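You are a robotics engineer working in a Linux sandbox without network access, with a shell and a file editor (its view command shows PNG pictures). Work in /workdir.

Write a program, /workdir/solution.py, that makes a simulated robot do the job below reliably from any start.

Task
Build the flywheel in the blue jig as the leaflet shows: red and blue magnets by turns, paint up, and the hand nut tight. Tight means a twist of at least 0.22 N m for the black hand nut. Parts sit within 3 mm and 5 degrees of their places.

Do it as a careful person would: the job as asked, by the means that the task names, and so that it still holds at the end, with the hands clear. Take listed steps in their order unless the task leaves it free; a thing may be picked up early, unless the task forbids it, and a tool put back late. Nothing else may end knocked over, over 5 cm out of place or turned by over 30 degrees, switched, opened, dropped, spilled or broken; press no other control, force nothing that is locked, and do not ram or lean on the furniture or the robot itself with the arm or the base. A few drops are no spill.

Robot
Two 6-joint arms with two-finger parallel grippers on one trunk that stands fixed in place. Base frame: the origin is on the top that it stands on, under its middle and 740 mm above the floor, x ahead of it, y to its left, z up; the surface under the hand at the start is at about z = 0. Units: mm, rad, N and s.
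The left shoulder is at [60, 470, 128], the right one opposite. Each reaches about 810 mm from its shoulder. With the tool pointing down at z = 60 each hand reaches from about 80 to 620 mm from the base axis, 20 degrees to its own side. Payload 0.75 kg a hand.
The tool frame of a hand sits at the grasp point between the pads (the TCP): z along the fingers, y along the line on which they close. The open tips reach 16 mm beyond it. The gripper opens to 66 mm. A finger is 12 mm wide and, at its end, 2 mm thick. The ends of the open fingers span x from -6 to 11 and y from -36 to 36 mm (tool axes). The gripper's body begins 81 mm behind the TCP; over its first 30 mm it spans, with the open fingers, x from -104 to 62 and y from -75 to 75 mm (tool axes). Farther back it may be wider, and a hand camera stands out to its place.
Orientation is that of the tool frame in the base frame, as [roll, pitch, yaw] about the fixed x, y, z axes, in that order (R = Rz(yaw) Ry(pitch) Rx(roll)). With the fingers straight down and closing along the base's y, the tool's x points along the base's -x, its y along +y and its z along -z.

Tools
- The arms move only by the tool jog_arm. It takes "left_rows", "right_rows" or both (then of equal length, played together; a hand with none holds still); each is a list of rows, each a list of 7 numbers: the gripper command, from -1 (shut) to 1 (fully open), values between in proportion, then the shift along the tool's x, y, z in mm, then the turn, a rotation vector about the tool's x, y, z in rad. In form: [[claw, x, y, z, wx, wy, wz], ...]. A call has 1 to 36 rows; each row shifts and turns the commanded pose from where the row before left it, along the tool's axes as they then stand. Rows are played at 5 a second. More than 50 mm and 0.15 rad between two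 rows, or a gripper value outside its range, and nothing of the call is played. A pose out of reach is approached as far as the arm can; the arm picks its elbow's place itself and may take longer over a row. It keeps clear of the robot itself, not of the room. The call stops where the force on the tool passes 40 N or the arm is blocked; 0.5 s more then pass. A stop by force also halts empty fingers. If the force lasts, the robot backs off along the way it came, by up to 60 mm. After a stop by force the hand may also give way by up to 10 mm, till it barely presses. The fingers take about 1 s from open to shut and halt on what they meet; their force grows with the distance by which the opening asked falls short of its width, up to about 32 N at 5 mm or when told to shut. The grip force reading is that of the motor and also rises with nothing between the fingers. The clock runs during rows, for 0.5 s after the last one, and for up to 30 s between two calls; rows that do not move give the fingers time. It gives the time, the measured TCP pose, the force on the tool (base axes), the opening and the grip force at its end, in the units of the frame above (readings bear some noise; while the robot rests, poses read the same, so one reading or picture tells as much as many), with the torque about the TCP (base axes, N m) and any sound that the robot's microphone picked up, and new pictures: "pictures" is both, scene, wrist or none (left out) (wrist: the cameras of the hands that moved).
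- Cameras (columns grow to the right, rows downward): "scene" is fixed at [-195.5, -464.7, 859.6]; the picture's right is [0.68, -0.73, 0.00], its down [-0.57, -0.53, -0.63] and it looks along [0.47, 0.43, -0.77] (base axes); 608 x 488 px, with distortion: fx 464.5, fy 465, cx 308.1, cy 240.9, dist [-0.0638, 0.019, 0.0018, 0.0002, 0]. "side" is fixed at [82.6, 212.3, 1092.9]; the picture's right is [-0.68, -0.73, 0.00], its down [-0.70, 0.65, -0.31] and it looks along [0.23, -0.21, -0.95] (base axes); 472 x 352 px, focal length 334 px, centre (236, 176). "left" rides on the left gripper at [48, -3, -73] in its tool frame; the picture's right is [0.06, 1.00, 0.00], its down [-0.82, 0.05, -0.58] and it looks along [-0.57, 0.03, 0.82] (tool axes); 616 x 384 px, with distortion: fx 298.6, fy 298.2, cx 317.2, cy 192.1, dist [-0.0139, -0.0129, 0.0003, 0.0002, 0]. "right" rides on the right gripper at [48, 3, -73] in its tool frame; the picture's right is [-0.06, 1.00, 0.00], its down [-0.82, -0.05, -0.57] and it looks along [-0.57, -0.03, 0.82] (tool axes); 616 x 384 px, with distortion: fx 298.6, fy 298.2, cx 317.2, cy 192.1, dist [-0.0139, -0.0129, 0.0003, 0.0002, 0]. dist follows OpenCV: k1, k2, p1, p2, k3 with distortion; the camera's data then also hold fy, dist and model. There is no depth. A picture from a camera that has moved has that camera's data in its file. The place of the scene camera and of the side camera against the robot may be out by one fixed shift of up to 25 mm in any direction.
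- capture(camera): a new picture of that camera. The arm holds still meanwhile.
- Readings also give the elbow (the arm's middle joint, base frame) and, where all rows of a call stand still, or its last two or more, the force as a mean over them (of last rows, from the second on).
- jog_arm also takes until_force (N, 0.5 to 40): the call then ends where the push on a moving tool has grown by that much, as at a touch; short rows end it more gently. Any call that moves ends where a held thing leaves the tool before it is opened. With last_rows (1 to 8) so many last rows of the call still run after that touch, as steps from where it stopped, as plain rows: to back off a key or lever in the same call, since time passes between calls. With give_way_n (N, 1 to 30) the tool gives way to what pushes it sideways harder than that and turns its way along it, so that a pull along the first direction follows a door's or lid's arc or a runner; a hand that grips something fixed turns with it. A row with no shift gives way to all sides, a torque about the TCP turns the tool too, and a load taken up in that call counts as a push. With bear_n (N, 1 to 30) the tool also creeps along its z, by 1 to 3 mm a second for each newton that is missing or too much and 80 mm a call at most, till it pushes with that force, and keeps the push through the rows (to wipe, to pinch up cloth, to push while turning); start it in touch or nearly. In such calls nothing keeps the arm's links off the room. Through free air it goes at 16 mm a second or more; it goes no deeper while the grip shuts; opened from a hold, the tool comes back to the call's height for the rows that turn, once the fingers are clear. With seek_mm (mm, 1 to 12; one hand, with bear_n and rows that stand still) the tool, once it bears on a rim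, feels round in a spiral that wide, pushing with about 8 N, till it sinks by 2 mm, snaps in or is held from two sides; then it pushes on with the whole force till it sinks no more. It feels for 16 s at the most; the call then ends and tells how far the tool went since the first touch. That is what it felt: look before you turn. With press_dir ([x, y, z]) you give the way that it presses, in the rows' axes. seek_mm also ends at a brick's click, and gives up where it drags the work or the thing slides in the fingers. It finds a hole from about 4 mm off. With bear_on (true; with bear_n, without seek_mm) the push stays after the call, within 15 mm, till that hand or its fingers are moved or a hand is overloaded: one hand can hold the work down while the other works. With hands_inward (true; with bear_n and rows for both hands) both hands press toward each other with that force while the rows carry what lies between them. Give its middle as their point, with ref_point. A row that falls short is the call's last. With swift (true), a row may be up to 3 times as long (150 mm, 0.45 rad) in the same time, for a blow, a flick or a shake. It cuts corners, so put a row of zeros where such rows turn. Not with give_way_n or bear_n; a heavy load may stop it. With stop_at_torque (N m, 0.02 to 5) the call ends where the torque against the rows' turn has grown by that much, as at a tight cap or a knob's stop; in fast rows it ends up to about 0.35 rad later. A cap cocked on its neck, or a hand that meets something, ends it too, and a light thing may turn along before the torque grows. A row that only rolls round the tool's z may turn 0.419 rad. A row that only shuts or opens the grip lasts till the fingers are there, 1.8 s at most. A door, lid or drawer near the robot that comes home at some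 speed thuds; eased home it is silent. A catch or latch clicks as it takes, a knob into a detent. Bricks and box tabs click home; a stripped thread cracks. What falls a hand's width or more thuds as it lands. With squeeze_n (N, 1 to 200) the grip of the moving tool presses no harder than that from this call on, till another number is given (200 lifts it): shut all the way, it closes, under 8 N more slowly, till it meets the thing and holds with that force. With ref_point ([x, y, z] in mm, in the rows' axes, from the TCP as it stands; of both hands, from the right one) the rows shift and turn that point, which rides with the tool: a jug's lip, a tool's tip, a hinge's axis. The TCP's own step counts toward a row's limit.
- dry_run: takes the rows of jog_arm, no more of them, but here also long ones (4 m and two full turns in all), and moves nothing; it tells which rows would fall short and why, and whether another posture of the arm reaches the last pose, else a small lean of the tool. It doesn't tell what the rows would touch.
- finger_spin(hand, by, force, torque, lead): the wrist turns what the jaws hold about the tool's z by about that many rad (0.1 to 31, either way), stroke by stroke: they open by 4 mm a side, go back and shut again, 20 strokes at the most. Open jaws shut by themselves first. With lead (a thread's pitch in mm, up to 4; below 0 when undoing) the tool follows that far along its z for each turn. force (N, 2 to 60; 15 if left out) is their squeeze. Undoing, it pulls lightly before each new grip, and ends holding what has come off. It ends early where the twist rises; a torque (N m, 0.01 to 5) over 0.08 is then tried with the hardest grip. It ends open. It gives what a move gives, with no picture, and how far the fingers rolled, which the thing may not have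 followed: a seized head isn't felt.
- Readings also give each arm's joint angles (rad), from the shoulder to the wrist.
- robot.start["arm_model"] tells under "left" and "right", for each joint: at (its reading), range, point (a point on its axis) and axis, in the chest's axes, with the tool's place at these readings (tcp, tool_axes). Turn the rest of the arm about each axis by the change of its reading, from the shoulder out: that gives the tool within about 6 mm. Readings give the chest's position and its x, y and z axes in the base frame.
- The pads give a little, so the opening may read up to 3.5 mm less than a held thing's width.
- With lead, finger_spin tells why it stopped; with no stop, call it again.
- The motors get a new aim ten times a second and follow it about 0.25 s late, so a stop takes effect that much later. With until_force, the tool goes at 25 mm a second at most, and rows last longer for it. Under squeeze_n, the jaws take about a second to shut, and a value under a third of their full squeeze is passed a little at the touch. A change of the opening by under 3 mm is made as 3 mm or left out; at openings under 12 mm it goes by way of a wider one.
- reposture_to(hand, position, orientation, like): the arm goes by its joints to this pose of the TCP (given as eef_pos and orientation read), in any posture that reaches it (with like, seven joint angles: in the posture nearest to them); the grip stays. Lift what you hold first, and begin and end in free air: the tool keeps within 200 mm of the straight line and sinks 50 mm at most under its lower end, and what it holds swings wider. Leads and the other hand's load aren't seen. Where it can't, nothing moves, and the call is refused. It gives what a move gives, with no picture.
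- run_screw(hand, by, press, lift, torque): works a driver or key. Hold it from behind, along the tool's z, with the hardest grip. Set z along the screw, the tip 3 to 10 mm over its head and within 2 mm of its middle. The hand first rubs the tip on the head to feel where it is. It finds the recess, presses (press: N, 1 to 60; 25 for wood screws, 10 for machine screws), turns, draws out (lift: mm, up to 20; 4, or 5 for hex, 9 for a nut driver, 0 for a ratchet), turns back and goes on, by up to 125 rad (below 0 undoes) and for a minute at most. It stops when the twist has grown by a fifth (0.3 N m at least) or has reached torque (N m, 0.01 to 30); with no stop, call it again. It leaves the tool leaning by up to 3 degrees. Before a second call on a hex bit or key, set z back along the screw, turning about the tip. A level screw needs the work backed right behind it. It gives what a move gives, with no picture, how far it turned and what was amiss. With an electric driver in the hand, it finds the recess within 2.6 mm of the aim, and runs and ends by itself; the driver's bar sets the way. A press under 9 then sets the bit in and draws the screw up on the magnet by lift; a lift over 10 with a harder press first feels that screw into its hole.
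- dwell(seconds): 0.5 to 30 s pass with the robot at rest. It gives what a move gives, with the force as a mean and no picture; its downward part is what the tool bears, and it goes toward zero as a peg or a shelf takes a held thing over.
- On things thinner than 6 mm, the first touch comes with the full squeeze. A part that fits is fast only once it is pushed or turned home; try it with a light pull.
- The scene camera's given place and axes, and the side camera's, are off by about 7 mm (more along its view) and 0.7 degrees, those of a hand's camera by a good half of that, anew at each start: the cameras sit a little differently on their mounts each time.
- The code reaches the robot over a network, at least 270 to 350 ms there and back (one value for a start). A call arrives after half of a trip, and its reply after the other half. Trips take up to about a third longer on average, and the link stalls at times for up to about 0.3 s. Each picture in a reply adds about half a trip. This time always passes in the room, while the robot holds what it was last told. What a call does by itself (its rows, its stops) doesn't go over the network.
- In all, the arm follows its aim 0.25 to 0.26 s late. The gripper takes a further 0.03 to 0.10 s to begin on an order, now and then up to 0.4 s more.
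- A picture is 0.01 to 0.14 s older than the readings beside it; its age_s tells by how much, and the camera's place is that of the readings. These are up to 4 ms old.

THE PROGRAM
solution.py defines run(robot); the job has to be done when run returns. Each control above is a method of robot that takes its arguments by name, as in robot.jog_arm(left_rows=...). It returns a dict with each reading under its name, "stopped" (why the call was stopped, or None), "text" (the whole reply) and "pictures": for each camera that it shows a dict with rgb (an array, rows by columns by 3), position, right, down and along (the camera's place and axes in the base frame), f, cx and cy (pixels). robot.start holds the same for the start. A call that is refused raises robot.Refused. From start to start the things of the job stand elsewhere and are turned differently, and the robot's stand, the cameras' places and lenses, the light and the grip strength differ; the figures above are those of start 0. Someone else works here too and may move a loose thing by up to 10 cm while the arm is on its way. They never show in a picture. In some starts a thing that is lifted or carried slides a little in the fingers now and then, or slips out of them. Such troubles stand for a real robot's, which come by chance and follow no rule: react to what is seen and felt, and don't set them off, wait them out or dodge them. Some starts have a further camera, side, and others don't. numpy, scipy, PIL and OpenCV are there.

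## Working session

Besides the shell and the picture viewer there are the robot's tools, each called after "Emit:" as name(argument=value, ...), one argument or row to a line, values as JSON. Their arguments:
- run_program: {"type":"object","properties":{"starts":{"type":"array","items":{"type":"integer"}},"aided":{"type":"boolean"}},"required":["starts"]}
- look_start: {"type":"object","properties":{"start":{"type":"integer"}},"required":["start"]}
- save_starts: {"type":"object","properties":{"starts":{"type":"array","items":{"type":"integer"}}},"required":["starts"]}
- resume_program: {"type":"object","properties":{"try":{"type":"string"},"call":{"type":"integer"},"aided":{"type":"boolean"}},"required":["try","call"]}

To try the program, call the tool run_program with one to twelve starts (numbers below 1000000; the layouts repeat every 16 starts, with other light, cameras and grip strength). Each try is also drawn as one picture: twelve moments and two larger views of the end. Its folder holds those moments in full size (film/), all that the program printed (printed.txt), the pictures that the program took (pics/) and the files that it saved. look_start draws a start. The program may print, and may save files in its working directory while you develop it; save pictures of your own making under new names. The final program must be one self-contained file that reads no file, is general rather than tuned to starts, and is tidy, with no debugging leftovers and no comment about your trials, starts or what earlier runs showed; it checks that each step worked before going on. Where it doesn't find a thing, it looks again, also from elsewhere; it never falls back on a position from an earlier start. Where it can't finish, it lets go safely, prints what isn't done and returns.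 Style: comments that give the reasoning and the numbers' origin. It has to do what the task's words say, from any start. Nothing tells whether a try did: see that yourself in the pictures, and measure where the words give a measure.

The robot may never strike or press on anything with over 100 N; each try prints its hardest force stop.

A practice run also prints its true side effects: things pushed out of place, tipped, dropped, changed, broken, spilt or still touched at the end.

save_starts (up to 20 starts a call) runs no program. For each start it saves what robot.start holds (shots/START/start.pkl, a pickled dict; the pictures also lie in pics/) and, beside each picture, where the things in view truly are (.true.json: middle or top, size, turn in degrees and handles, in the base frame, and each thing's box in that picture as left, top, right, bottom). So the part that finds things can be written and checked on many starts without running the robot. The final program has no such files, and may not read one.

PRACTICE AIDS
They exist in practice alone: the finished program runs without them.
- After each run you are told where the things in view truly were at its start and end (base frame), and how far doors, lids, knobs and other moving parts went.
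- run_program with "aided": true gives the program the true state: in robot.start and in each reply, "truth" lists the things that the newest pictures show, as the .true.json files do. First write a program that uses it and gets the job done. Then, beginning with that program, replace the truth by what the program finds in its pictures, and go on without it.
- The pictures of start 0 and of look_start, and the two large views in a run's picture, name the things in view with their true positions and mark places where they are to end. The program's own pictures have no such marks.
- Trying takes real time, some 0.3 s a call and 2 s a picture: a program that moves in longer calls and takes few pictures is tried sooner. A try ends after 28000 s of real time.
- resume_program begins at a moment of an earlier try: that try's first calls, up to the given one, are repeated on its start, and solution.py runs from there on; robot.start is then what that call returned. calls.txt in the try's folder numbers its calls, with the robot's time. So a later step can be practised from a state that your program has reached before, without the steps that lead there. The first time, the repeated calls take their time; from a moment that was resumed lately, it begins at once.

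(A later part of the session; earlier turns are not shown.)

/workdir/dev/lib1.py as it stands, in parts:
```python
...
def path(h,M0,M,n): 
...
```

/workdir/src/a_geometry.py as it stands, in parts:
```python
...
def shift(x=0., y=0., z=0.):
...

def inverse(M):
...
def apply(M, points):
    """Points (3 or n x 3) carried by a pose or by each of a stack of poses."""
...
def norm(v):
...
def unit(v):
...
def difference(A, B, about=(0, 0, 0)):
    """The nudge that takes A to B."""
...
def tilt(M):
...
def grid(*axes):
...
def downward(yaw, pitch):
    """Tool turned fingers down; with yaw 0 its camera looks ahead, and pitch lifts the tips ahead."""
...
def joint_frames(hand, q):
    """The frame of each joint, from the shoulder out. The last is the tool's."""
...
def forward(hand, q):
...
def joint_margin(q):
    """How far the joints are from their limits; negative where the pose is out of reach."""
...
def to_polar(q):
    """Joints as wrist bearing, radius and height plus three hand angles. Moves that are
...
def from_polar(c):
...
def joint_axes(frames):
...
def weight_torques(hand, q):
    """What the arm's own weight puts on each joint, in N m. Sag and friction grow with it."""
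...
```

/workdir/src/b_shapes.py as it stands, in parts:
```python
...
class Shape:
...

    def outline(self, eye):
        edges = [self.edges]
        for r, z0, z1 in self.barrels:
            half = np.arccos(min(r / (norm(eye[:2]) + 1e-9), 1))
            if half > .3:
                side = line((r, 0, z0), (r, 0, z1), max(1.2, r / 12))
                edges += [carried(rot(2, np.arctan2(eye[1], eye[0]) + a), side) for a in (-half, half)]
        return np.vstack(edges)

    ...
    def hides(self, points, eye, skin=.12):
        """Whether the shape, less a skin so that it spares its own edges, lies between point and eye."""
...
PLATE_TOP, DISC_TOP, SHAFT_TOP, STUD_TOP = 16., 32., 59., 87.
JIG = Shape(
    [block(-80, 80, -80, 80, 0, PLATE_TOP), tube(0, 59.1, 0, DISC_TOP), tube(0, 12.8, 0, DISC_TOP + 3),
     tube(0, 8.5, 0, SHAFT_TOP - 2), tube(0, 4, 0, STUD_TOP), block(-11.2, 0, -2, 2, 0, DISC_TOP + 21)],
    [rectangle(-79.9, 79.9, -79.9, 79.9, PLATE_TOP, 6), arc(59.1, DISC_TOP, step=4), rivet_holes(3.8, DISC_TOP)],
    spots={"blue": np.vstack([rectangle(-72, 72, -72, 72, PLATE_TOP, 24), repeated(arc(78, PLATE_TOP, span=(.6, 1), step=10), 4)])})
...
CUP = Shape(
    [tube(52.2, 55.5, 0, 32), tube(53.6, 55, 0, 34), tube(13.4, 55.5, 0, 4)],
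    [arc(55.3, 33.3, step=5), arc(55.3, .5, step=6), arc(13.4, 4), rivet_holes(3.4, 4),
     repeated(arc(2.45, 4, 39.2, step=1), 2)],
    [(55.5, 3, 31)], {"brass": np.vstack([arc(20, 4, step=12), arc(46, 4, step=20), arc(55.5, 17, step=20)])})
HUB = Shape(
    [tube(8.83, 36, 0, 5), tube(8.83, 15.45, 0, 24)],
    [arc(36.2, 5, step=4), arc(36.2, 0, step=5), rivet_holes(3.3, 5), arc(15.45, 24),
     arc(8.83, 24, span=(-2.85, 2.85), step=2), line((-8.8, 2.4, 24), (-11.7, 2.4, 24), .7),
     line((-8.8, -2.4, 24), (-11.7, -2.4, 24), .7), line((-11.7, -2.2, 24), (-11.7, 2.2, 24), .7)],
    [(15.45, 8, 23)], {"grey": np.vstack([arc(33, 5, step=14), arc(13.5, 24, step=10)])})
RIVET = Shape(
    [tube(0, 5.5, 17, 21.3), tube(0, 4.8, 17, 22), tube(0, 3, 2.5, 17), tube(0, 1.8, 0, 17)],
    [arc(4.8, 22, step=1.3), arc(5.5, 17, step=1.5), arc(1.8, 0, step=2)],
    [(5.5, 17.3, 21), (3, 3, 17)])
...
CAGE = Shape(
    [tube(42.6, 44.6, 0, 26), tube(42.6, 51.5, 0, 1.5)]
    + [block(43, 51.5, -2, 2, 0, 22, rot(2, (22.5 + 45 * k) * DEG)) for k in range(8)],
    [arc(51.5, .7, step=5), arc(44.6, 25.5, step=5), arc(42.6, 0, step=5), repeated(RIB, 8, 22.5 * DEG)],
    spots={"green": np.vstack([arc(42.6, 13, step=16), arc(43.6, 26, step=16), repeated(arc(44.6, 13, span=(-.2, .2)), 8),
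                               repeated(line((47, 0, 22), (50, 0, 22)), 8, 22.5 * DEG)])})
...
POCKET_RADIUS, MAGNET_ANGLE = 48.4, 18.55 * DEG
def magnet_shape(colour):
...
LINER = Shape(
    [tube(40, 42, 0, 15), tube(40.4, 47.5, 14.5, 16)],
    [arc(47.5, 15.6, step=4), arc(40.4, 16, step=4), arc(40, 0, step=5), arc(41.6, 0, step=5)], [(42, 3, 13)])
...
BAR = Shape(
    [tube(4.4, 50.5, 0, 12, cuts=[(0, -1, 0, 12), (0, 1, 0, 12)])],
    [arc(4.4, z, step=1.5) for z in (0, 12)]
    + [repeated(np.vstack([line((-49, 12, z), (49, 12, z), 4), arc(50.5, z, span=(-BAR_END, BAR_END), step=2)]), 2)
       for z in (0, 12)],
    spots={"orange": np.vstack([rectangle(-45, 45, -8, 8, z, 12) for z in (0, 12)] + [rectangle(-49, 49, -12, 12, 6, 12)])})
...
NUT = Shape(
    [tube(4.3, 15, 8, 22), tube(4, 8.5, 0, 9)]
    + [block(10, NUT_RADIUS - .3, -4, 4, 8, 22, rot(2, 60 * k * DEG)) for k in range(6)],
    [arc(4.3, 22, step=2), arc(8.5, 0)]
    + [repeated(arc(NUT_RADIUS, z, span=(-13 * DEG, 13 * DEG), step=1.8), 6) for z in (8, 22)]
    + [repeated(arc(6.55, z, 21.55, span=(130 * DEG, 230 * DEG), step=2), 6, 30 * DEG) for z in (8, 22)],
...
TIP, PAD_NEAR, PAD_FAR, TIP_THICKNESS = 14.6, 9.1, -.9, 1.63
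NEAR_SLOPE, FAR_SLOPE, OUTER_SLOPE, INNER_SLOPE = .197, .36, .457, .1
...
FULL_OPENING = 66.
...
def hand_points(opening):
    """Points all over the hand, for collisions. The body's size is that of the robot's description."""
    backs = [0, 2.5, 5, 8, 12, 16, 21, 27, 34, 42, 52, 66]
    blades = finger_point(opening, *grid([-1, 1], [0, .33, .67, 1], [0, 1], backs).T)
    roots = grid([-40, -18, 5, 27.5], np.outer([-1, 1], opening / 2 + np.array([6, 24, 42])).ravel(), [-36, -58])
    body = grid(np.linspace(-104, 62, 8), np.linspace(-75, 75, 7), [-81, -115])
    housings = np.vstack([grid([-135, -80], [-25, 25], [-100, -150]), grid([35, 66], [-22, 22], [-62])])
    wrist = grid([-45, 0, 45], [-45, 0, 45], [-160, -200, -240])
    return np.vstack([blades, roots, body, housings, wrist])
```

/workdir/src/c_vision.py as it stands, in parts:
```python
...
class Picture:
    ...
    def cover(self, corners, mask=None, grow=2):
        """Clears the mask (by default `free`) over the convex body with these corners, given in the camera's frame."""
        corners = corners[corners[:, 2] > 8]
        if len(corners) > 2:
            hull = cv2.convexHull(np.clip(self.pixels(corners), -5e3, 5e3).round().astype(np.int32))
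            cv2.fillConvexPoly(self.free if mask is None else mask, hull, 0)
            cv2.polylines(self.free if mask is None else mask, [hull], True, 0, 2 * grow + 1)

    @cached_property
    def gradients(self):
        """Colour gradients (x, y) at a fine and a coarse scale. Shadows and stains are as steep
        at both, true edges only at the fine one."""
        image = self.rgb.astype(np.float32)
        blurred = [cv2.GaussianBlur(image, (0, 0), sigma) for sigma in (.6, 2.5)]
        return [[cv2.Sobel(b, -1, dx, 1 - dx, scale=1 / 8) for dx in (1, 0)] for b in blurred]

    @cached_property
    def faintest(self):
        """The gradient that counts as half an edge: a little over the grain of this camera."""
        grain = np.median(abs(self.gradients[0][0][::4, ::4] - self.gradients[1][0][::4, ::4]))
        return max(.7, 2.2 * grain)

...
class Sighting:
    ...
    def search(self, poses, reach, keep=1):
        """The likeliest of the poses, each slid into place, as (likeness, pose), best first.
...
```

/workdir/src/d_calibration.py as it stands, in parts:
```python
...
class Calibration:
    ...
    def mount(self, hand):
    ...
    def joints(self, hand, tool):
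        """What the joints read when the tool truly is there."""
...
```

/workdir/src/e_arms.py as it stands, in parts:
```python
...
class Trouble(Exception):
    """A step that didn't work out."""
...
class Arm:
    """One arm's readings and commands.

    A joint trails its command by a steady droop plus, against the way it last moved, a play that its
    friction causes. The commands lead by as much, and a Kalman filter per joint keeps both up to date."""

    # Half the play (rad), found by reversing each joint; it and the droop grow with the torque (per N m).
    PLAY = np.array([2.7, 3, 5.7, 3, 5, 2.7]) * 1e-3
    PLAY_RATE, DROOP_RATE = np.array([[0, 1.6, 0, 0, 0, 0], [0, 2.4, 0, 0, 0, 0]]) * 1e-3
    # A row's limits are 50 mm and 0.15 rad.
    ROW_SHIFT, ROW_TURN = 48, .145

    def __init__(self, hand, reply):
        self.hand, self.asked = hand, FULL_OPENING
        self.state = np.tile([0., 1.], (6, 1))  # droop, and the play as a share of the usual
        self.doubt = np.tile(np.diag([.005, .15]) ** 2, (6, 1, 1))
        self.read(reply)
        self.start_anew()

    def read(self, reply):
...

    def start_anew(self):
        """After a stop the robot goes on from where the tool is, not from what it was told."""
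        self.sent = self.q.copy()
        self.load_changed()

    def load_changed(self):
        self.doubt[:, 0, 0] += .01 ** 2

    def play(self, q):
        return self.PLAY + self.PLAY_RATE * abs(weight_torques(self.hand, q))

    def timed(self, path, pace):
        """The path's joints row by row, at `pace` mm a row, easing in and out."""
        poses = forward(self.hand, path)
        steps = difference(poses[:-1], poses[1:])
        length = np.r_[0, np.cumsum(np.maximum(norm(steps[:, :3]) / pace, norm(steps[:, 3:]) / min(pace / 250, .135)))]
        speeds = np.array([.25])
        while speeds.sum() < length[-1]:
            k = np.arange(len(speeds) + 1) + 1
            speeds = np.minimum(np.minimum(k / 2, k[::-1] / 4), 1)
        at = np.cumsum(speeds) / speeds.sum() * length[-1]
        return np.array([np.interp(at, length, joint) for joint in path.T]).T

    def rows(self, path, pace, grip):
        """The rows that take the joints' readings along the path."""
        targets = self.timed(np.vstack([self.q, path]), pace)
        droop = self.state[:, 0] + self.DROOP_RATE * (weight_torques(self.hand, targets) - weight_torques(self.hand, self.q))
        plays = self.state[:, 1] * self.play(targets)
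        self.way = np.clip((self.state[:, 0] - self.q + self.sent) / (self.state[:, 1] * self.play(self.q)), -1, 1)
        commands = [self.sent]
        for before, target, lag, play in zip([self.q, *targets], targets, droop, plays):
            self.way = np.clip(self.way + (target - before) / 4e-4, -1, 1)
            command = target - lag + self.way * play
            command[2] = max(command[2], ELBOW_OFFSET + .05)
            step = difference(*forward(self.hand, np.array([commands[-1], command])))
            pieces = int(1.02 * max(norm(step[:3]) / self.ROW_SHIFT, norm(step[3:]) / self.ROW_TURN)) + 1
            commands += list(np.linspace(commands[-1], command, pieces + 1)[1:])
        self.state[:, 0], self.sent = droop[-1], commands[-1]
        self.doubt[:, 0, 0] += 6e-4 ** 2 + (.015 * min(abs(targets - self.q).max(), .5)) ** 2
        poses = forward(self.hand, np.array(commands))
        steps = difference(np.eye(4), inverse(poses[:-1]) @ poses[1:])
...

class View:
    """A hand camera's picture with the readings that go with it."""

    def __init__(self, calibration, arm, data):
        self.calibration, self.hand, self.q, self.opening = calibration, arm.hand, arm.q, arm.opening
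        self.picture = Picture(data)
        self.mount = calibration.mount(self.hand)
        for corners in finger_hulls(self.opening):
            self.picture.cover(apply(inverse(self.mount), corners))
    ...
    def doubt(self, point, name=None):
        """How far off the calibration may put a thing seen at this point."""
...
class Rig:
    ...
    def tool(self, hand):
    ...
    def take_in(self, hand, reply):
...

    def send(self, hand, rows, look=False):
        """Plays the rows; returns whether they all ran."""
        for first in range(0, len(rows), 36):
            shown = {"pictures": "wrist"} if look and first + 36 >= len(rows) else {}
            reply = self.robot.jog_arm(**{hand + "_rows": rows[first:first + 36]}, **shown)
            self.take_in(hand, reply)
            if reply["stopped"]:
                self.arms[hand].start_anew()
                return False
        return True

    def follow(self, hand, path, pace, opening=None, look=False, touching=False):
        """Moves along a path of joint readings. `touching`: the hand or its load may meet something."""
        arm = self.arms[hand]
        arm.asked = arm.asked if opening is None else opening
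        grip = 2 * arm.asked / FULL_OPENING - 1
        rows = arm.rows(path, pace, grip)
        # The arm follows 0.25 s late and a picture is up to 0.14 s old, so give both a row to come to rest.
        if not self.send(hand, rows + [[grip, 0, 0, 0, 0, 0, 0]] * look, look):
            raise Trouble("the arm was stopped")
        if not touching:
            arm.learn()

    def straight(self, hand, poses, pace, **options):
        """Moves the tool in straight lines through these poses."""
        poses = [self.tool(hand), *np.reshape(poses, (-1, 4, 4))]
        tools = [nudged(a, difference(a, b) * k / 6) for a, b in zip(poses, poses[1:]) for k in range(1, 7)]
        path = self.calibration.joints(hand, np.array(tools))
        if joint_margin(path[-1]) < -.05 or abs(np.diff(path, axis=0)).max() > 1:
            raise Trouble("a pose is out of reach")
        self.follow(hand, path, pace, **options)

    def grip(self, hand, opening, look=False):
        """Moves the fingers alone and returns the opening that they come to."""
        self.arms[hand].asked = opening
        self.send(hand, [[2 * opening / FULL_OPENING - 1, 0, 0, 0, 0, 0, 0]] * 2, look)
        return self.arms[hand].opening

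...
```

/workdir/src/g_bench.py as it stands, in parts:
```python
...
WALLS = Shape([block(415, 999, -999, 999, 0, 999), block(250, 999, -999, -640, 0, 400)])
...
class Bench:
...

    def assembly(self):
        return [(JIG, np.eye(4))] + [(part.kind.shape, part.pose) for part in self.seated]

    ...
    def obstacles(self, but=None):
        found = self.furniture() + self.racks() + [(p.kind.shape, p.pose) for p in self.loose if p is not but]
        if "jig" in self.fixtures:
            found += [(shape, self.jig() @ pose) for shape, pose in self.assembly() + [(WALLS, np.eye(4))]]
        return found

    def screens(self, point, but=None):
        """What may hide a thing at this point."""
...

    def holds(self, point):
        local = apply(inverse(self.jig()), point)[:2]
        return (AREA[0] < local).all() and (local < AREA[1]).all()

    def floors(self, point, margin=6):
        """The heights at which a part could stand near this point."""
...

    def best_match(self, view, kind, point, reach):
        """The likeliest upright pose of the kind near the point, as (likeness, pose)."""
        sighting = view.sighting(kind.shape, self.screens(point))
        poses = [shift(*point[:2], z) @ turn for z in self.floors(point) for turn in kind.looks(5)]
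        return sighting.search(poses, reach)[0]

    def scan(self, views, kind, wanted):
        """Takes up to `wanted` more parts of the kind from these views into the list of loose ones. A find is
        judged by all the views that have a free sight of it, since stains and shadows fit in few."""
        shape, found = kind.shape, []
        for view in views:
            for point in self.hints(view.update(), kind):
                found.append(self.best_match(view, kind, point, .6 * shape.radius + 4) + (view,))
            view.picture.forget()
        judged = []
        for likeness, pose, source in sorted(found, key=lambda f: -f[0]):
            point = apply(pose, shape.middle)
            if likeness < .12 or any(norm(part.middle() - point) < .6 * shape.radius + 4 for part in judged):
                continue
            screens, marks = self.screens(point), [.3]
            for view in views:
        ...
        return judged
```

```bash
cd /workdir; python3 - <<'E'
def sub(f,a,b):
    s=open(f).read();assert s.count(a)==1,(f,a,s.count(a));open(f,'w').write(s.replace(a,b))
f='src/b_shapes.py'
sub(f,'''    def outline(self, eye):''','''    @cached_property
    def bound(self):
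        """The radius of a ball about the middle that holds all of it."""
        return max(self.radius, norm(self.corners - self.middle).max())

    def outline(self, eye):''')
sub(f,"grid([-135, -80], [-25, 25], [-100, -150])","grid([-135, -80], [-25, 25], [-112, -150])")
f='src/e_arms.py'
sub(f,'''    A joint trails its command by a steady droop plus, against the way it last moved, a play that its
    friction causes. The commands lead by as much, and a Kalman filter per joint keeps both up to date."""
''','''    A joint trails its command by a steady droop plus, against the way it last moved, a play that its
    friction causes. The commands lead by as much, and a Kalman filter per joint keeps both up to date.
    The joints are springs, so a further lead makes the tool exert a known force: to bear a load, or to push."""
''')
sub(f,'''    # A row's limits''','''    STIFFNESS = np.array([80., 80, 80, 10, 10, 10])  # N m per rad
    # A row's limits''')
sub(f,'''        self.read(reply)
        self.start_anew()
''','''        self.force, self.force_point = np.zeros(3), np.zeros(3)  # in base axes; in the tool's frame
        self.read(reply)
        self.start_anew()
''')
s=open(f).read()
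a=s.index('    def start_anew(');b=s.index('class View:')
s=s[:a]+'''    def start_anew(self):
        """After a stop the robot goes on from where the tool is, not from what it was told."""
        self.sent = self.q.copy()
        self.doubt[:, 0, 0] += .004 ** 2

    def play(self, q):
        return self.PLAY + self.PLAY_RATE * abs(weight_torques(self.hand, q))

    def lead(self, q, force):
        """How far the commands must lie beyond the joints for the tool to exert this force."""
        frames = joint_frames(self.hand, q)
        lever = apply(frames[..., 5, :, :], self.force_point)[..., None, :] - frames[..., :3, 3]
        return 1e-3 * (np.cross(joint_axes(frames), lever) * force[..., None, :]).sum(-1) / self.STIFFNESS

    def lag(self):
        return self.q - self.sent + self.lead(self.q, self.force)

    def timed(self, path, pace, least):
        """The path's joints row by row, at `pace` mm a row, easing in and out."""
        poses = forward(self.hand, path)
        steps = difference(poses[:-1], poses[1:])
        length = np.r_[0, np.cumsum(np.maximum(norm(steps[:, :3]) / pace, norm(steps[:, 3:]) / min(pace / 250, .135)))]
        speeds = np.array([.25])
        while speeds.sum() < length[-1] or len(speeds) < least:
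            k = np.arange(len(speeds) + 1) + 1
            speeds = np.minimum(np.minimum(k / 2, k[::-1] / 4), 1)
        at = np.cumsum(speeds) / speeds.sum() * length[-1]
        return np.array([np.interp(at, length, joint) for joint in path.T]).T

    def rows(self, path, pace, grip, forces):
        """The rows that take the joints' readings along the path, while the force runs through `forces`."""
        forces = np.vstack([self.force, forces])
        targets = self.timed(np.vstack([self.q, path]), pace, norm(np.diff(forces, axis=0)).sum() / 2)
        share = np.arange(1, len(targets) + 1) / len(targets) * (len(forces) - 1)
        leads = self.lead(targets, np.array([np.interp(share, range(len(forces)), f) for f in forces.T]).T)
        droop = self.state[:, 0] + self.DROOP_RATE * (weight_torques(self.hand, targets) - weight_torques(self.hand, self.q))
        plays = self.state[:, 1] * self.play(targets)
        self.way = np.clip((self.state[:, 0] - self.lag()) / (self.state[:, 1] * self.play(self.q)), -1, 1)
        commands = [self.sent]
        for before, target, ahead, play in zip([self.q, *targets], targets, leads - droop, plays):
            self.way = np.clip(self.way + (target - before) / 4e-4, -1, 1)
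            command = target + ahead + self.way * play
            command[2] = max(command[2], ELBOW_OFFSET + .05)
            step = difference(*forward(self.hand, np.array([commands[-1], command])))
            pieces = int(1.02 * max(norm(step[:3]) / self.ROW_SHIFT, norm(step[3:]) / self.ROW_TURN)) + 1
            commands += list(np.linspace(commands[-1], command, pieces + 1)[1:])
        self.state[:, 0], self.sent, self.force = droop[-1], commands[-1], forces[-1]
        self.doubt[:, 0, 0] += 6e-4 ** 2 + (.015 * min(abs(targets - self.q).max(), .5)) ** 2
        self.goal = targets[-1]  #DEV
        poses = forward(self.hand, np.array(commands))
        steps = difference(np.eye(4), inverse(poses[:-1]) @ poses[1:])
        return np.c_[np.full(len(steps), grip), steps].tolist()

    def learn(self):
        """Takes in the lag at the end of a move that touched nothing."""
        H = np.c_[np.ones(6), -self.way * self.play(self.q)]
        PH = np.einsum("jab,jb->ja", self.doubt, H)
        gain = PH / ((H * PH).sum(1) + 1.2e-3 ** 2)[:, None]
        self.state += gain * (self.lag() - (H * self.state).sum(1))[:, None]
        self.state[:, 1] = np.clip(self.state[:, 1], .5, 1.5)
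        self.doubt -= gain[:, :, None] * PH[:, None, :]


'''+s[b:]
a=s.index('    def send(');b=s.index('    def straight(')
s=s[:a]+'''    def send(self, hand, rows, look=False):
        """Plays the rows."""
        for first in range(0, len(rows), 36):
            shown = {"pictures": "wrist"} if look and first + 36 >= len(rows) else {}
            try:
                reply = self.robot.jog_arm(**{hand + "_rows": rows[first:first + 36]}, **shown)
            except self.robot.Refused as refusal:
                raise Trouble(f"a move was refused: {refusal}") from None
            self.take_in(hand, reply)
            if reply["stopped"]:
                self.arms[hand].start_anew()
                raise Trouble(f"the arm stopped: {reply['stopped']}")

    def follow(self, hand, path, pace, opening=None, look=False, touching=False, forces=None):
        """Moves along a path of joint readings. `touching`: the hand or its load may meet something."""
        arm = self.arms[hand]
        arm.asked = arm.asked if opening is None else opening
        grip = 2 * arm.asked / FULL_OPENING - 1
        rows = arm.rows(path, pace, grip, arm.force if forces is None else forces)
        # The arm follows 0.25 s late and a picture is up to 0.14 s old, so give both a row to come to rest.
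        self.send(hand, rows + [[grip, 0, 0, 0, 0, 0, 0]] * look, look)
        log("    move", len(rows), "miss", pose_text(difference(forward(hand, arm.goal), forward(hand, arm.q))), "dq", ((arm.q - arm.goal) * 1e3).round(1), "droop", (arm.state[:, 0] * 1e3).round(), "w", arm.opening, level=2)  #DEV
        if not touching:
            arm.learn()

'''+s[b:]
s=s.replace('''        self.send(hand, [[2 * opening / FULL_OPENING - 1, 0, 0, 0, 0, 0, 0]] * 2, look)''','''        self.send(hand, [[2 * opening / FULL_OPENING - 1, 0, 0, 0, 0, 0, 0]], look)''')
open(f,'w').write(s)
E
cat > src/f_parts.py <<'E'


# ------------------------------------------------------------------- parts

def turns(n, period=2 * np.pi):
    return rot(2, np.arange(n) * period / n)


@dataclass
class Hold:
    """A way to grip: the point between the pads and the closing line's azimuths, in the part's frame;
    the width there, and how far below that point the tips reach."""
    point: tuple
    width: float
    dip: float
    azimuths: tuple = (0, 180)
    round_axis: bool = False  # the point goes round with the azimuth
    seats: bool = True  # the part can be set in with this hold
    cost: float = 0.


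@dataclass(eq=False)
class Kind:
    """A sort of part. The heights are those over its seat."""
    name: str
    shape: Shape
    tint: str  # the colour to search for, if it has one
    symmetry: int  # how many turns make it look and fit the same
    holds: list
    weight: float  # N, from the arm's droop
    hover: float  # the part and the fingers are clear of everything
    entry: float  # it meets its tight fit
    drop: float = 0.  # it is let go
    tumbled: tuple = ()  # the ways it can lie, other than upright

    def looks(self, step, attitude=None):
        """Poses about the vertical through its middle that cover the ways it can look, `step` mm apart at its rim."""
        symmetry = self.symmetry if attitude is None else 1
        count = 1 if symmetry == ROUND else int(np.clip(2 * np.pi / symmetry * self.shape.radius / step, 3, 72))
        attitude = np.eye(4) if attitude is None else attitude
        lowest = apply(attitude, self.shape.corners)[:, 2].min()
        return turns(count, 2 * np.pi / symmetry) @ shift(*-apply(attitude, self.shape.middle)[:2], -lowest) @ attitude


ROUND, ALL_ROUND = 24, tuple(range(0, 360, 15))


def wall_holds(radius, z, width, dip, azimuths=ALL_ROUND):
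    """Holds on a ring's wall, with the camera on either side."""
    return [Hold((radius * s, 0, z), width, dip, tuple(a + 90 - 90 * s for a in azimuths), round_axis=True) for s in (1, -1)]


def magnet_kind(colour):
    # The outer finger can't enter the cup, so a magnet is held by its top and falls the last half of its height.
    return Kind(colour + " magnet", magnet_shape(colour), colour, 1,
                [Hold((0, 0, 20.5), 6.2, 3.5), Hold((.3, 0, 14), 32.7, 5, (90, 270), seats=False, cost=1)],
                weight=.3, hover=42, entry=28.5, drop=13, tumbled=tuple(rot(1, np.array([90, -90, 180]) * DEG)))


KINDS = {kind.name: kind for kind in (
    Kind("cup", CUP, "brass", 2, wall_holds(53.85, 17, 3.3, 7), weight=4, hover=63, entry=12),
    Kind("cage", CAGE, "green", 8, wall_holds(43.6, 22, 2, 3.5, range(0, 360, 45)), weight=.2, hover=45, entry=30, drop=5),
    Kind("bar", BAR, "orange", 2, [Hold((x, 0, 7), 24, 4, (90, 270), cost=abs(x) / 15) for x in (0, -20, 20)],
         weight=1, hover=36, entry=23.5),
    magnet_kind("red"), magnet_kind("blue"),
    Kind("hub", HUB, "grey", 1, [Hold((0, 0, 16), 31, 6, ALL_ROUND)], weight=2, hover=60, entry=23),
    Kind("nut", NUT, "black", 6, [Hold((0, 0, 17), 34.5, 7, tuple(range(30, 360, 60)))], weight=.3, hover=25, entry=11.5, drop=10),
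    Kind("liner", LINER, None, ROUND, wall_holds(43.75, 15.2, 7.4, 2.5), weight=.2, hover=32, entry=14.5, drop=4),
    Kind("rivet", RIVET, None, ROUND, [Hold((0, 0, 19.3), 11, 4.5, ALL_ROUND)], weight=0, hover=34, entry=17, drop=2,
         tumbled=tuple(rot(1, np.array([80, 180]) * DEG))))}


@dataclass(eq=False)
class Part:
    """`pose` is in the base frame for a loose part, in the jig's for a seated one, and in the tool's for a held one."""
    kind: Kind
    pose: np.ndarray
    likeness: float = 1.
    tries: int = 0
    seat: np.ndarray = None  # where the leaflet has it, once it is seated

    def middle(self):
        return apply(self.pose, self.kind.shape.middle)

    def corners(self):
        return apply(self.pose, self.kind.shape.corners)


@dataclass
class Step:
    """A step of the leaflet: a kind of part, its seats in the jig's frame, and the part that guides them."""
    name: str
    seats: np.ndarray
    guide: str = None


POCKETS = turns(8) @ shift(POCKET_RADIUS, 0, 37.5)
STEPS = [
    Step("cup", shift(z=[DISC_TOP])),
    Step("hub", shift(z=[36])),
    # Opposite holes come first, as two rivets then line up the rest.
    Step("rivet", rot(2, np.array([90, 270, 30, 210, 150, 330]) * DEG) @ shift(27, 0, 24), "hub"),
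    Step("cage", shift(z=[36]), "cup"),
    Step("red magnet", POCKETS[0::2], "cage"),
    Step("blue magnet", POCKETS[1::2], "cage"),
    Step("liner", shift(z=[47.5]), "cage"),
    Step("bar", shift(z=[63.5]) @ rot(2, 90 * DEG)),
    Step("nut", shift(z=[75.5]))]
E
cat > src/h_planner.py <<'E'


# ---------------------------------------------------------------- planning

SLACK = .07  # the hand may lean 4 degrees more than meant, so what is far from the tips needs more room
LONGEST_REACH = 594.  # of the wrist from the shoulder, with the elbow still a little bent
VIEW_RAY = np.array([-np.sin(22 * DEG), 0, np.cos(22 * DEG)])  # the middle of what the fingers leave free


def swept_points(opening, held=None):
    """Points of the hand and of what it holds, each with the room that it needs."""
    points = hand_points(opening)
    points = np.c_[points, SLACK * (TIP - points[:, 2])]
    return points if held is None else np.vstack([points, np.c_[held.corners(), np.zeros(len(held.corners()))][::2]])


def clearance(tools, points, obstacles, table=0., enough=20):
    """For each pose of the tool, how near these points of it come to the table or an obstacle."""
    world, slack = apply(tools, points[:, :3]), points[:, 3] + np.zeros((len(tools), 1))
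    room, low, high = world[..., 2] - table, world.min((0, 1)), world.max((0, 1))
    for shape, pose in obstacles:
        middle, bound = apply(pose, shape.middle), shape.bound + enough
        if norm(np.clip(middle, low, high) - middle) < bound:
            near = world[..., 2] < apply(pose, shape.corners)[:, 2].max() + enough + slack if bound < 1e3 else room < 1e4
            near[near] = norm(world[near] - middle) < bound + slack[near]
            room[near] = np.minimum(room[near], shape.distance(apply(inverse(pose), world[near])))
    return (room - slack).min(-1)


def lean_cost(tools):
    return ((np.pi - tilt(tools)) / (25 * DEG)) ** 2


def room_cost(room, least=.4, wanted=4.5):
    return np.where(room < least, np.inf, 3 * np.clip(1 - room / wanted, 0, 1) ** 2)


def cheapest(costs, extra, batch=60, budget=900):
    """The index with the least sum of `costs` and `extra(indices)`, and that sum. `extra` is slow
    and never negative, so it is asked only about those that can still win by a margin."""
    order, best = np.argsort(costs), (None, np.inf)
    for first in range(0, len(order), batch):
        some = order[first:first + batch]
        some = some[costs[some] < best[1] - .1]
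        if not len(some) or first > budget and best[0] is not None:
            break
        totals = costs[some] + extra(some)
        if totals.min() < best[1]:
            best = some[totals.argmin()], totals.min()
    return best


def hold_poses(hold, part, pitches):
    """The tool's poses for a hold, at each pitch about each of its closing lines that lies about level."""
    turned = part.pose @ rot(2, np.array(hold.azimuths) * DEG)
    turned = turned[abs(turned[:, 2, 0]) < max(.15, abs(turned[:, 2, 0]).min() + .01)]
    points = apply(turned, hold.point) if hold.round_axis else apply(part.pose, hold.point) + np.zeros((len(turned), 1))
    y = turned[:, :3, 0]
    z = unit(y * y[:, 2:] - UP)
    level = shift(*points.T)
    level[:, :3, :3] = np.stack([np.cross(y, z), y, z], -1)
    # The lowest corner of the pad lies `dip` under the point, though above the part's floor, and the
    # point is midway across the pad at its height.
    dip = np.clip(points[:, 2] - part.corners()[:, 2].min() - .8, 1, hold.dip)[:, None]
    c, s = np.cos(pitches), np.sin(pitches)
    corner = np.where(s > 0, PAD_FAR, PAD_NEAR)
    near = dip / (c + NEAR_SLOPE * s)
    far = dip / (c - FAR_SLOPE * s)
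    across = np.minimum(dip / (abs(s) + 1e-9), PAD_NEAR - PAD_FAR)  # along the tip's edge, then up the other side
    near = np.where(s > 0, near * (1 - across * abs(s) / dip), near)
    far = np.where(s > 0, far, far * (1 - across * abs(s) / dip))
    x = corner + np.where(s > 0, across, -across) / 2 + (NEAR_SLOPE * near - FAR_SLOPE * far) / 2
    return (level[:, None] @ rot(1, pitches) @ shift(-x, 0, (near + far) / 2 - TIP)).reshape(-1, 4, 4)


@dataclass
class Plan:
    """How a part is taken and where it is put."""
    hand: str
    hold: Hold
    grip: np.ndarray  # the tool's pose in the part's frame
    opening: float
    goal: int  # which of the poses asked for
    cost: float


class Planner:
    def __init__(self, calibration, bench):
        self.calibration, self.bench = calibration, bench

    def posture_cost(self, hand, tools, rises=(0, 40)):
        """Near its limits an arm follows badly, and a strongly turned wrist is the least well calibrated."""
        q = self.calibration.joints(hand, shift(z=np.array(rises))[:, None] @ tools)
        margin = joint_margin(q).min(0)
        folded = np.clip(1 - to_polar(q[0])[:, 1] / 200, 0, 1)
        return np.where(margin < .06, np.inf, 3 * np.clip(1 - margin / .4, 0, 1) ** 2 + 8 * folded ** 2
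                        + .5 * (q[0, :, 5] / np.pi) ** 2 + .3 * q[0, :, 3] ** 2)

    def grips(self, hand, part, seating):
        """The ways in which the hand can take the part, as (cost, hold, opening, tool in the part's frame).
        Of those that the part's symmetry makes the same, only the best is kept."""
        upright = tilt(part.pose) < 20 * DEG
        pitches = (np.arange(-40, 41, 10) if upright else np.arange(-50, 51, 4)) * DEG
        obstacles, found = self.bench.obstacles(but=part) + [(part.kind.shape, part.pose)], {}
        for number, hold in enumerate(part.kind.holds):
            tools = hold_poses(hold, part, pitches)
            slope = abs(tools[:, 2, 1])
            costs = hold.cost + lean_cost(tools) + 6 * slope + self.posture_cost(hand, tools) + np.where(slope > .75, np.inf, 0)
            tools, costs = tools[costs < np.inf], costs[costs < np.inf]
            if not len(tools) or seating and not hold.seats:
                continue
            grips = inverse(part.pose) @ tools
            azimuths = np.arctan2(grips[:, 1, 1], grips[:, 0, 1]) + .01
            keys = np.c_[azimuths % (2 * np.pi / part.kind.symmetry) // .26, np.arctan2(grips[:, 2, 0], -grips[:, 2, 2]) // .06 + .5]
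            for gap in (5, 2.5):
                # The tips may come right down to the table; the soft arm takes no harm from a touch.
                rooms = clearance(tools, swept_points(hold.width + 2 * gap), obstacles, table=-3)
                for key, cost, grip in zip(keys, costs + room_cost(rooms), grips):
                    if cost < found.get((number, *key), (np.inf,))[0]:
                        found[(number, *key)] = cost, hold, hold.width + 2 * gap, grip
                tight = rooms < 2
                tools, costs, keys, grips = tools[tight], costs[tight], keys[tight], grips[tight]
                if not tight.any():
                    break
        return list(found.values())

    def plan(self, hand, part, goals, goal_costs, seating):
        """The best way for the hand to bring the part into one of these poses, or None."""
        grips = self.grips(hand, part, seating)
        if not grips:
            return None
        tools = (goals @ np.array([g[3] for g in grips])[:, None]).reshape(-1, 4, 4)
        costs = (np.array([g[0] for g in grips])[:, None] + goal_costs).ravel() + lean_cost(tools)
        worth = np.argsort(costs)[:6000]
        worth = worth[tilt(tools[worth]) > np.pi - 52 * DEG]
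        costs = costs[worth] + self.posture_cost(hand, tools[worth])
        obstacles = self.bench.obstacles(but=part)

        def tightness(some):
            widths = np.array([grips[i // len(goals)][1].width for i in worth[some]])
            rooms = np.zeros(len(some))
            for width in set(widths):
                same = widths == width
                rooms[same] = clearance(tools[worth[some[same]]], swept_points(width + RELEASE), obstacles, table=-3)
            return room_cost(rooms)

        best, cost = cheapest(costs, tightness)
        if best is not None:
            _, hold, opening, grip = grips[worth[best] // len(goals)]
            return Plan(hand, hold, grip, opening, worth[best] % len(goals), cost)

    def free_spots(self, hands, radius, but=None):
        """Places on the table, nearest the jig first, with room for a part and in easy reach of these hands."""
        jig = self.bench.jig()
        spots = apply(jig, grid(range(-240, 200, 20), range(-400, 460, 20), [1]))
        rooms = clearance(shift(*spots.T), np.zeros((1, 4)), self.bench.obstacles(but), table=-1e3, enough=radius + 60)
        reach = np.array([norm(spots - SHOULDER[hand] * (1, 1, 0)) for hand in hands])
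        costs = (norm(spots - jig[:3, 3]) / 400 + np.clip(1 - (rooms - radius) / 60, 0, 1) * 3
                 + (np.clip(reach - 470, 0, None) / 60).sum(0) + (np.clip(280 - reach, 0, None) / 60).sum(0))
        costs[rooms < radius + 12] = np.inf
        chosen = []
        for i in np.argsort(costs)[:200]:
            if costs[i] < np.inf and all(norm(spots[i] - spot) > 60 for spot in chosen):
                chosen.append(spots[i] - UP)
        return np.reshape(chosen[:4], (-1, 3))

    def camera_poses(self, hand, point, distances, yaws, pitches):
        """Tool poses that show the point in the free part of the picture, and their distances."""
        distance, yaw, pitch = grid(distances, yaws, pitches).T
        target = self.calibration.mount(hand)[:3, 3] + distance[:, None] * VIEW_RAY
        return shift(*point) @ downward(yaw, pitch) @ shift(*-target.T), distance

    def view_pose(self, hand, point, distance, like, but=None):
        """A pose from which to see the point from about that far, turned as nearly as may be like `like`."""
        tools, distances = self.camera_poses(hand, point, distance * np.array([1, 1.25, 1.6, 2.1, 2.7]),
                                             np.arange(0, 360, 15) * DEG, np.arange(-20, 61, 10) * DEG)
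        costs = (self.posture_cost(hand, tools, [0]) + 5 * np.log(distances / distance)
                 + 2 * norm(difference(like, tools)[:, 3:]) + lean_cost(tools) / 4)
        obstacles = self.bench.obstacles(but)

        def blocked(some):
            eyes = apply(tools[some], self.calibration.mount(hand)[:3, 3])
            hidden = [self.bench.hidden(point[None], eye, but)[0] for eye in eyes]
            return room_cost(clearance(tools[some], swept_points(FULL_OPENING), obstacles, table=15), 8, 20) + 3 * np.array(hidden)

        best = cheapest(costs, blocked, batch=8)[0]
        return None if best is None else tools[best]

    def raised(self, hand, tool, points, level):
        """Joints along a straight rise that takes all the points above `level`; at full stretch the wrist draws in."""
        rise = max(0, level - apply(tool, points[:, :3])[:, 2].min())
        tools = shift(z=np.linspace(0, rise, 5)) @ tool
        wrists = tools[:, :3, 3] - HAND_LENGTH * tool[:3, 2] - SHOULDER[hand]
        excess = norm(wrists[:, :2]) - np.sqrt(np.maximum(max(LONGEST_REACH, norm(wrists[0])) ** 2 - wrists[:, 2] ** 2, 0))
        tools[:, :2, 3] -= unit(wrists[:, :2]) * np.maximum(excess, 0)[:, None]
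        return self.calibration.joints(hand, tools)

    def route(self, hand, start, goal, points):
        """Joints along a way from one pose to the other: up, across as low as is clear, and down.
        The lowest level passes over any part that hasn't been seen; low is best for one that slips."""
        obstacles, best = self.bench.obstacles(), (-np.inf, None)
        for level in (48, 80, 104, 140, 200, 290):
            up, down = (self.raised(hand, tool, points, level) for tool in (start, goal))
            ends, along = to_polar(np.array([up[-1], down[-1]])), np.linspace(0, 1, 25)[:, None]
            for pull in (0, 90, 200):
                polar = ends[0] + along * (ends[1] - ends[0])
                polar[:, 1] -= np.minimum(pull, np.maximum(polar[:, 1] - 180, 0)) * np.minimum(np.sin(np.pi * along[:, 0]) * 1.5, 1)
                across = from_polar(polar)
                room = clearance(self.calibration.tool(hand, across[1:-1]), points, obstacles, table=24).min()
                if joint_margin(across).min() > min(0, joint_margin(across[[0, -1]]).min()) - .01 and room > best[0] + 1:
                    best = room, np.vstack([up, across, down[::-1]])
                if best[0] > 11:
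                    return best[1]
        if best[0] < -2:
            raise Trouble("there is no clear way")
        return best[1]


RELEASE = 4.  # how far the fingers open to let go; less than 3 mm isn't carried out
E
python3 - <<'E'
def sub(f,a,b):
    s=open(f).read();assert s.count(a)==1,(f,a,s.count(a));open(f,'w').write(s.replace(a,b))
f='/workdir/src/g_bench.py'
sub(f,'''    def holds(self, point):''','''    def hidden(self, points, eye, but=None):
        """Which of the points something hides from the eye."""
        hidden = np.zeros(len(points), bool)
        for shape, pose in self.obstacles(but):
            back = inverse(pose)
            hidden |= shape.hides(apply(back, points), apply(back, eye))
        return hidden

    def holds(self, point):''')
sub(f,'''for shape, pose in self.assembly() + [(WALLS, np.eye(4))]]''','''for shape, pose in self.assembly(but) + [(WALLS, np.eye(4))]]''')
sub(f,'''    def assembly(self):
        return [(JIG, np.eye(4))] + [(part.kind.shape, part.pose) for part in self.seated]''','''    def assembly(self, but=None):
        return [(JIG, np.eye(4))] + [(part.kind.shape, part.pose) for part in self.seated if part is not but]''')
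s=open(f).read()
a=s.index('    def best_match(');b=s.index('    def scan(')
s=s[:a]+'''    def best_match(self, view, kind, point, reach, attitude=None, but=None):
        """The likeliest pose of the kind near the point, upright or in that attitude, as (likeness, pose)."""
        sighting = view.sighting(kind.shape, self.screens(point, but))
        poses = [shift(*point[:2], z) @ turn for z in self.floors(point) for turn in kind.looks(5, attitude)]
        return sighting.search(poses, reach)[0]

'''+s[b:]
open(f,'w').write(s)
E
```

```text
(no output)
```

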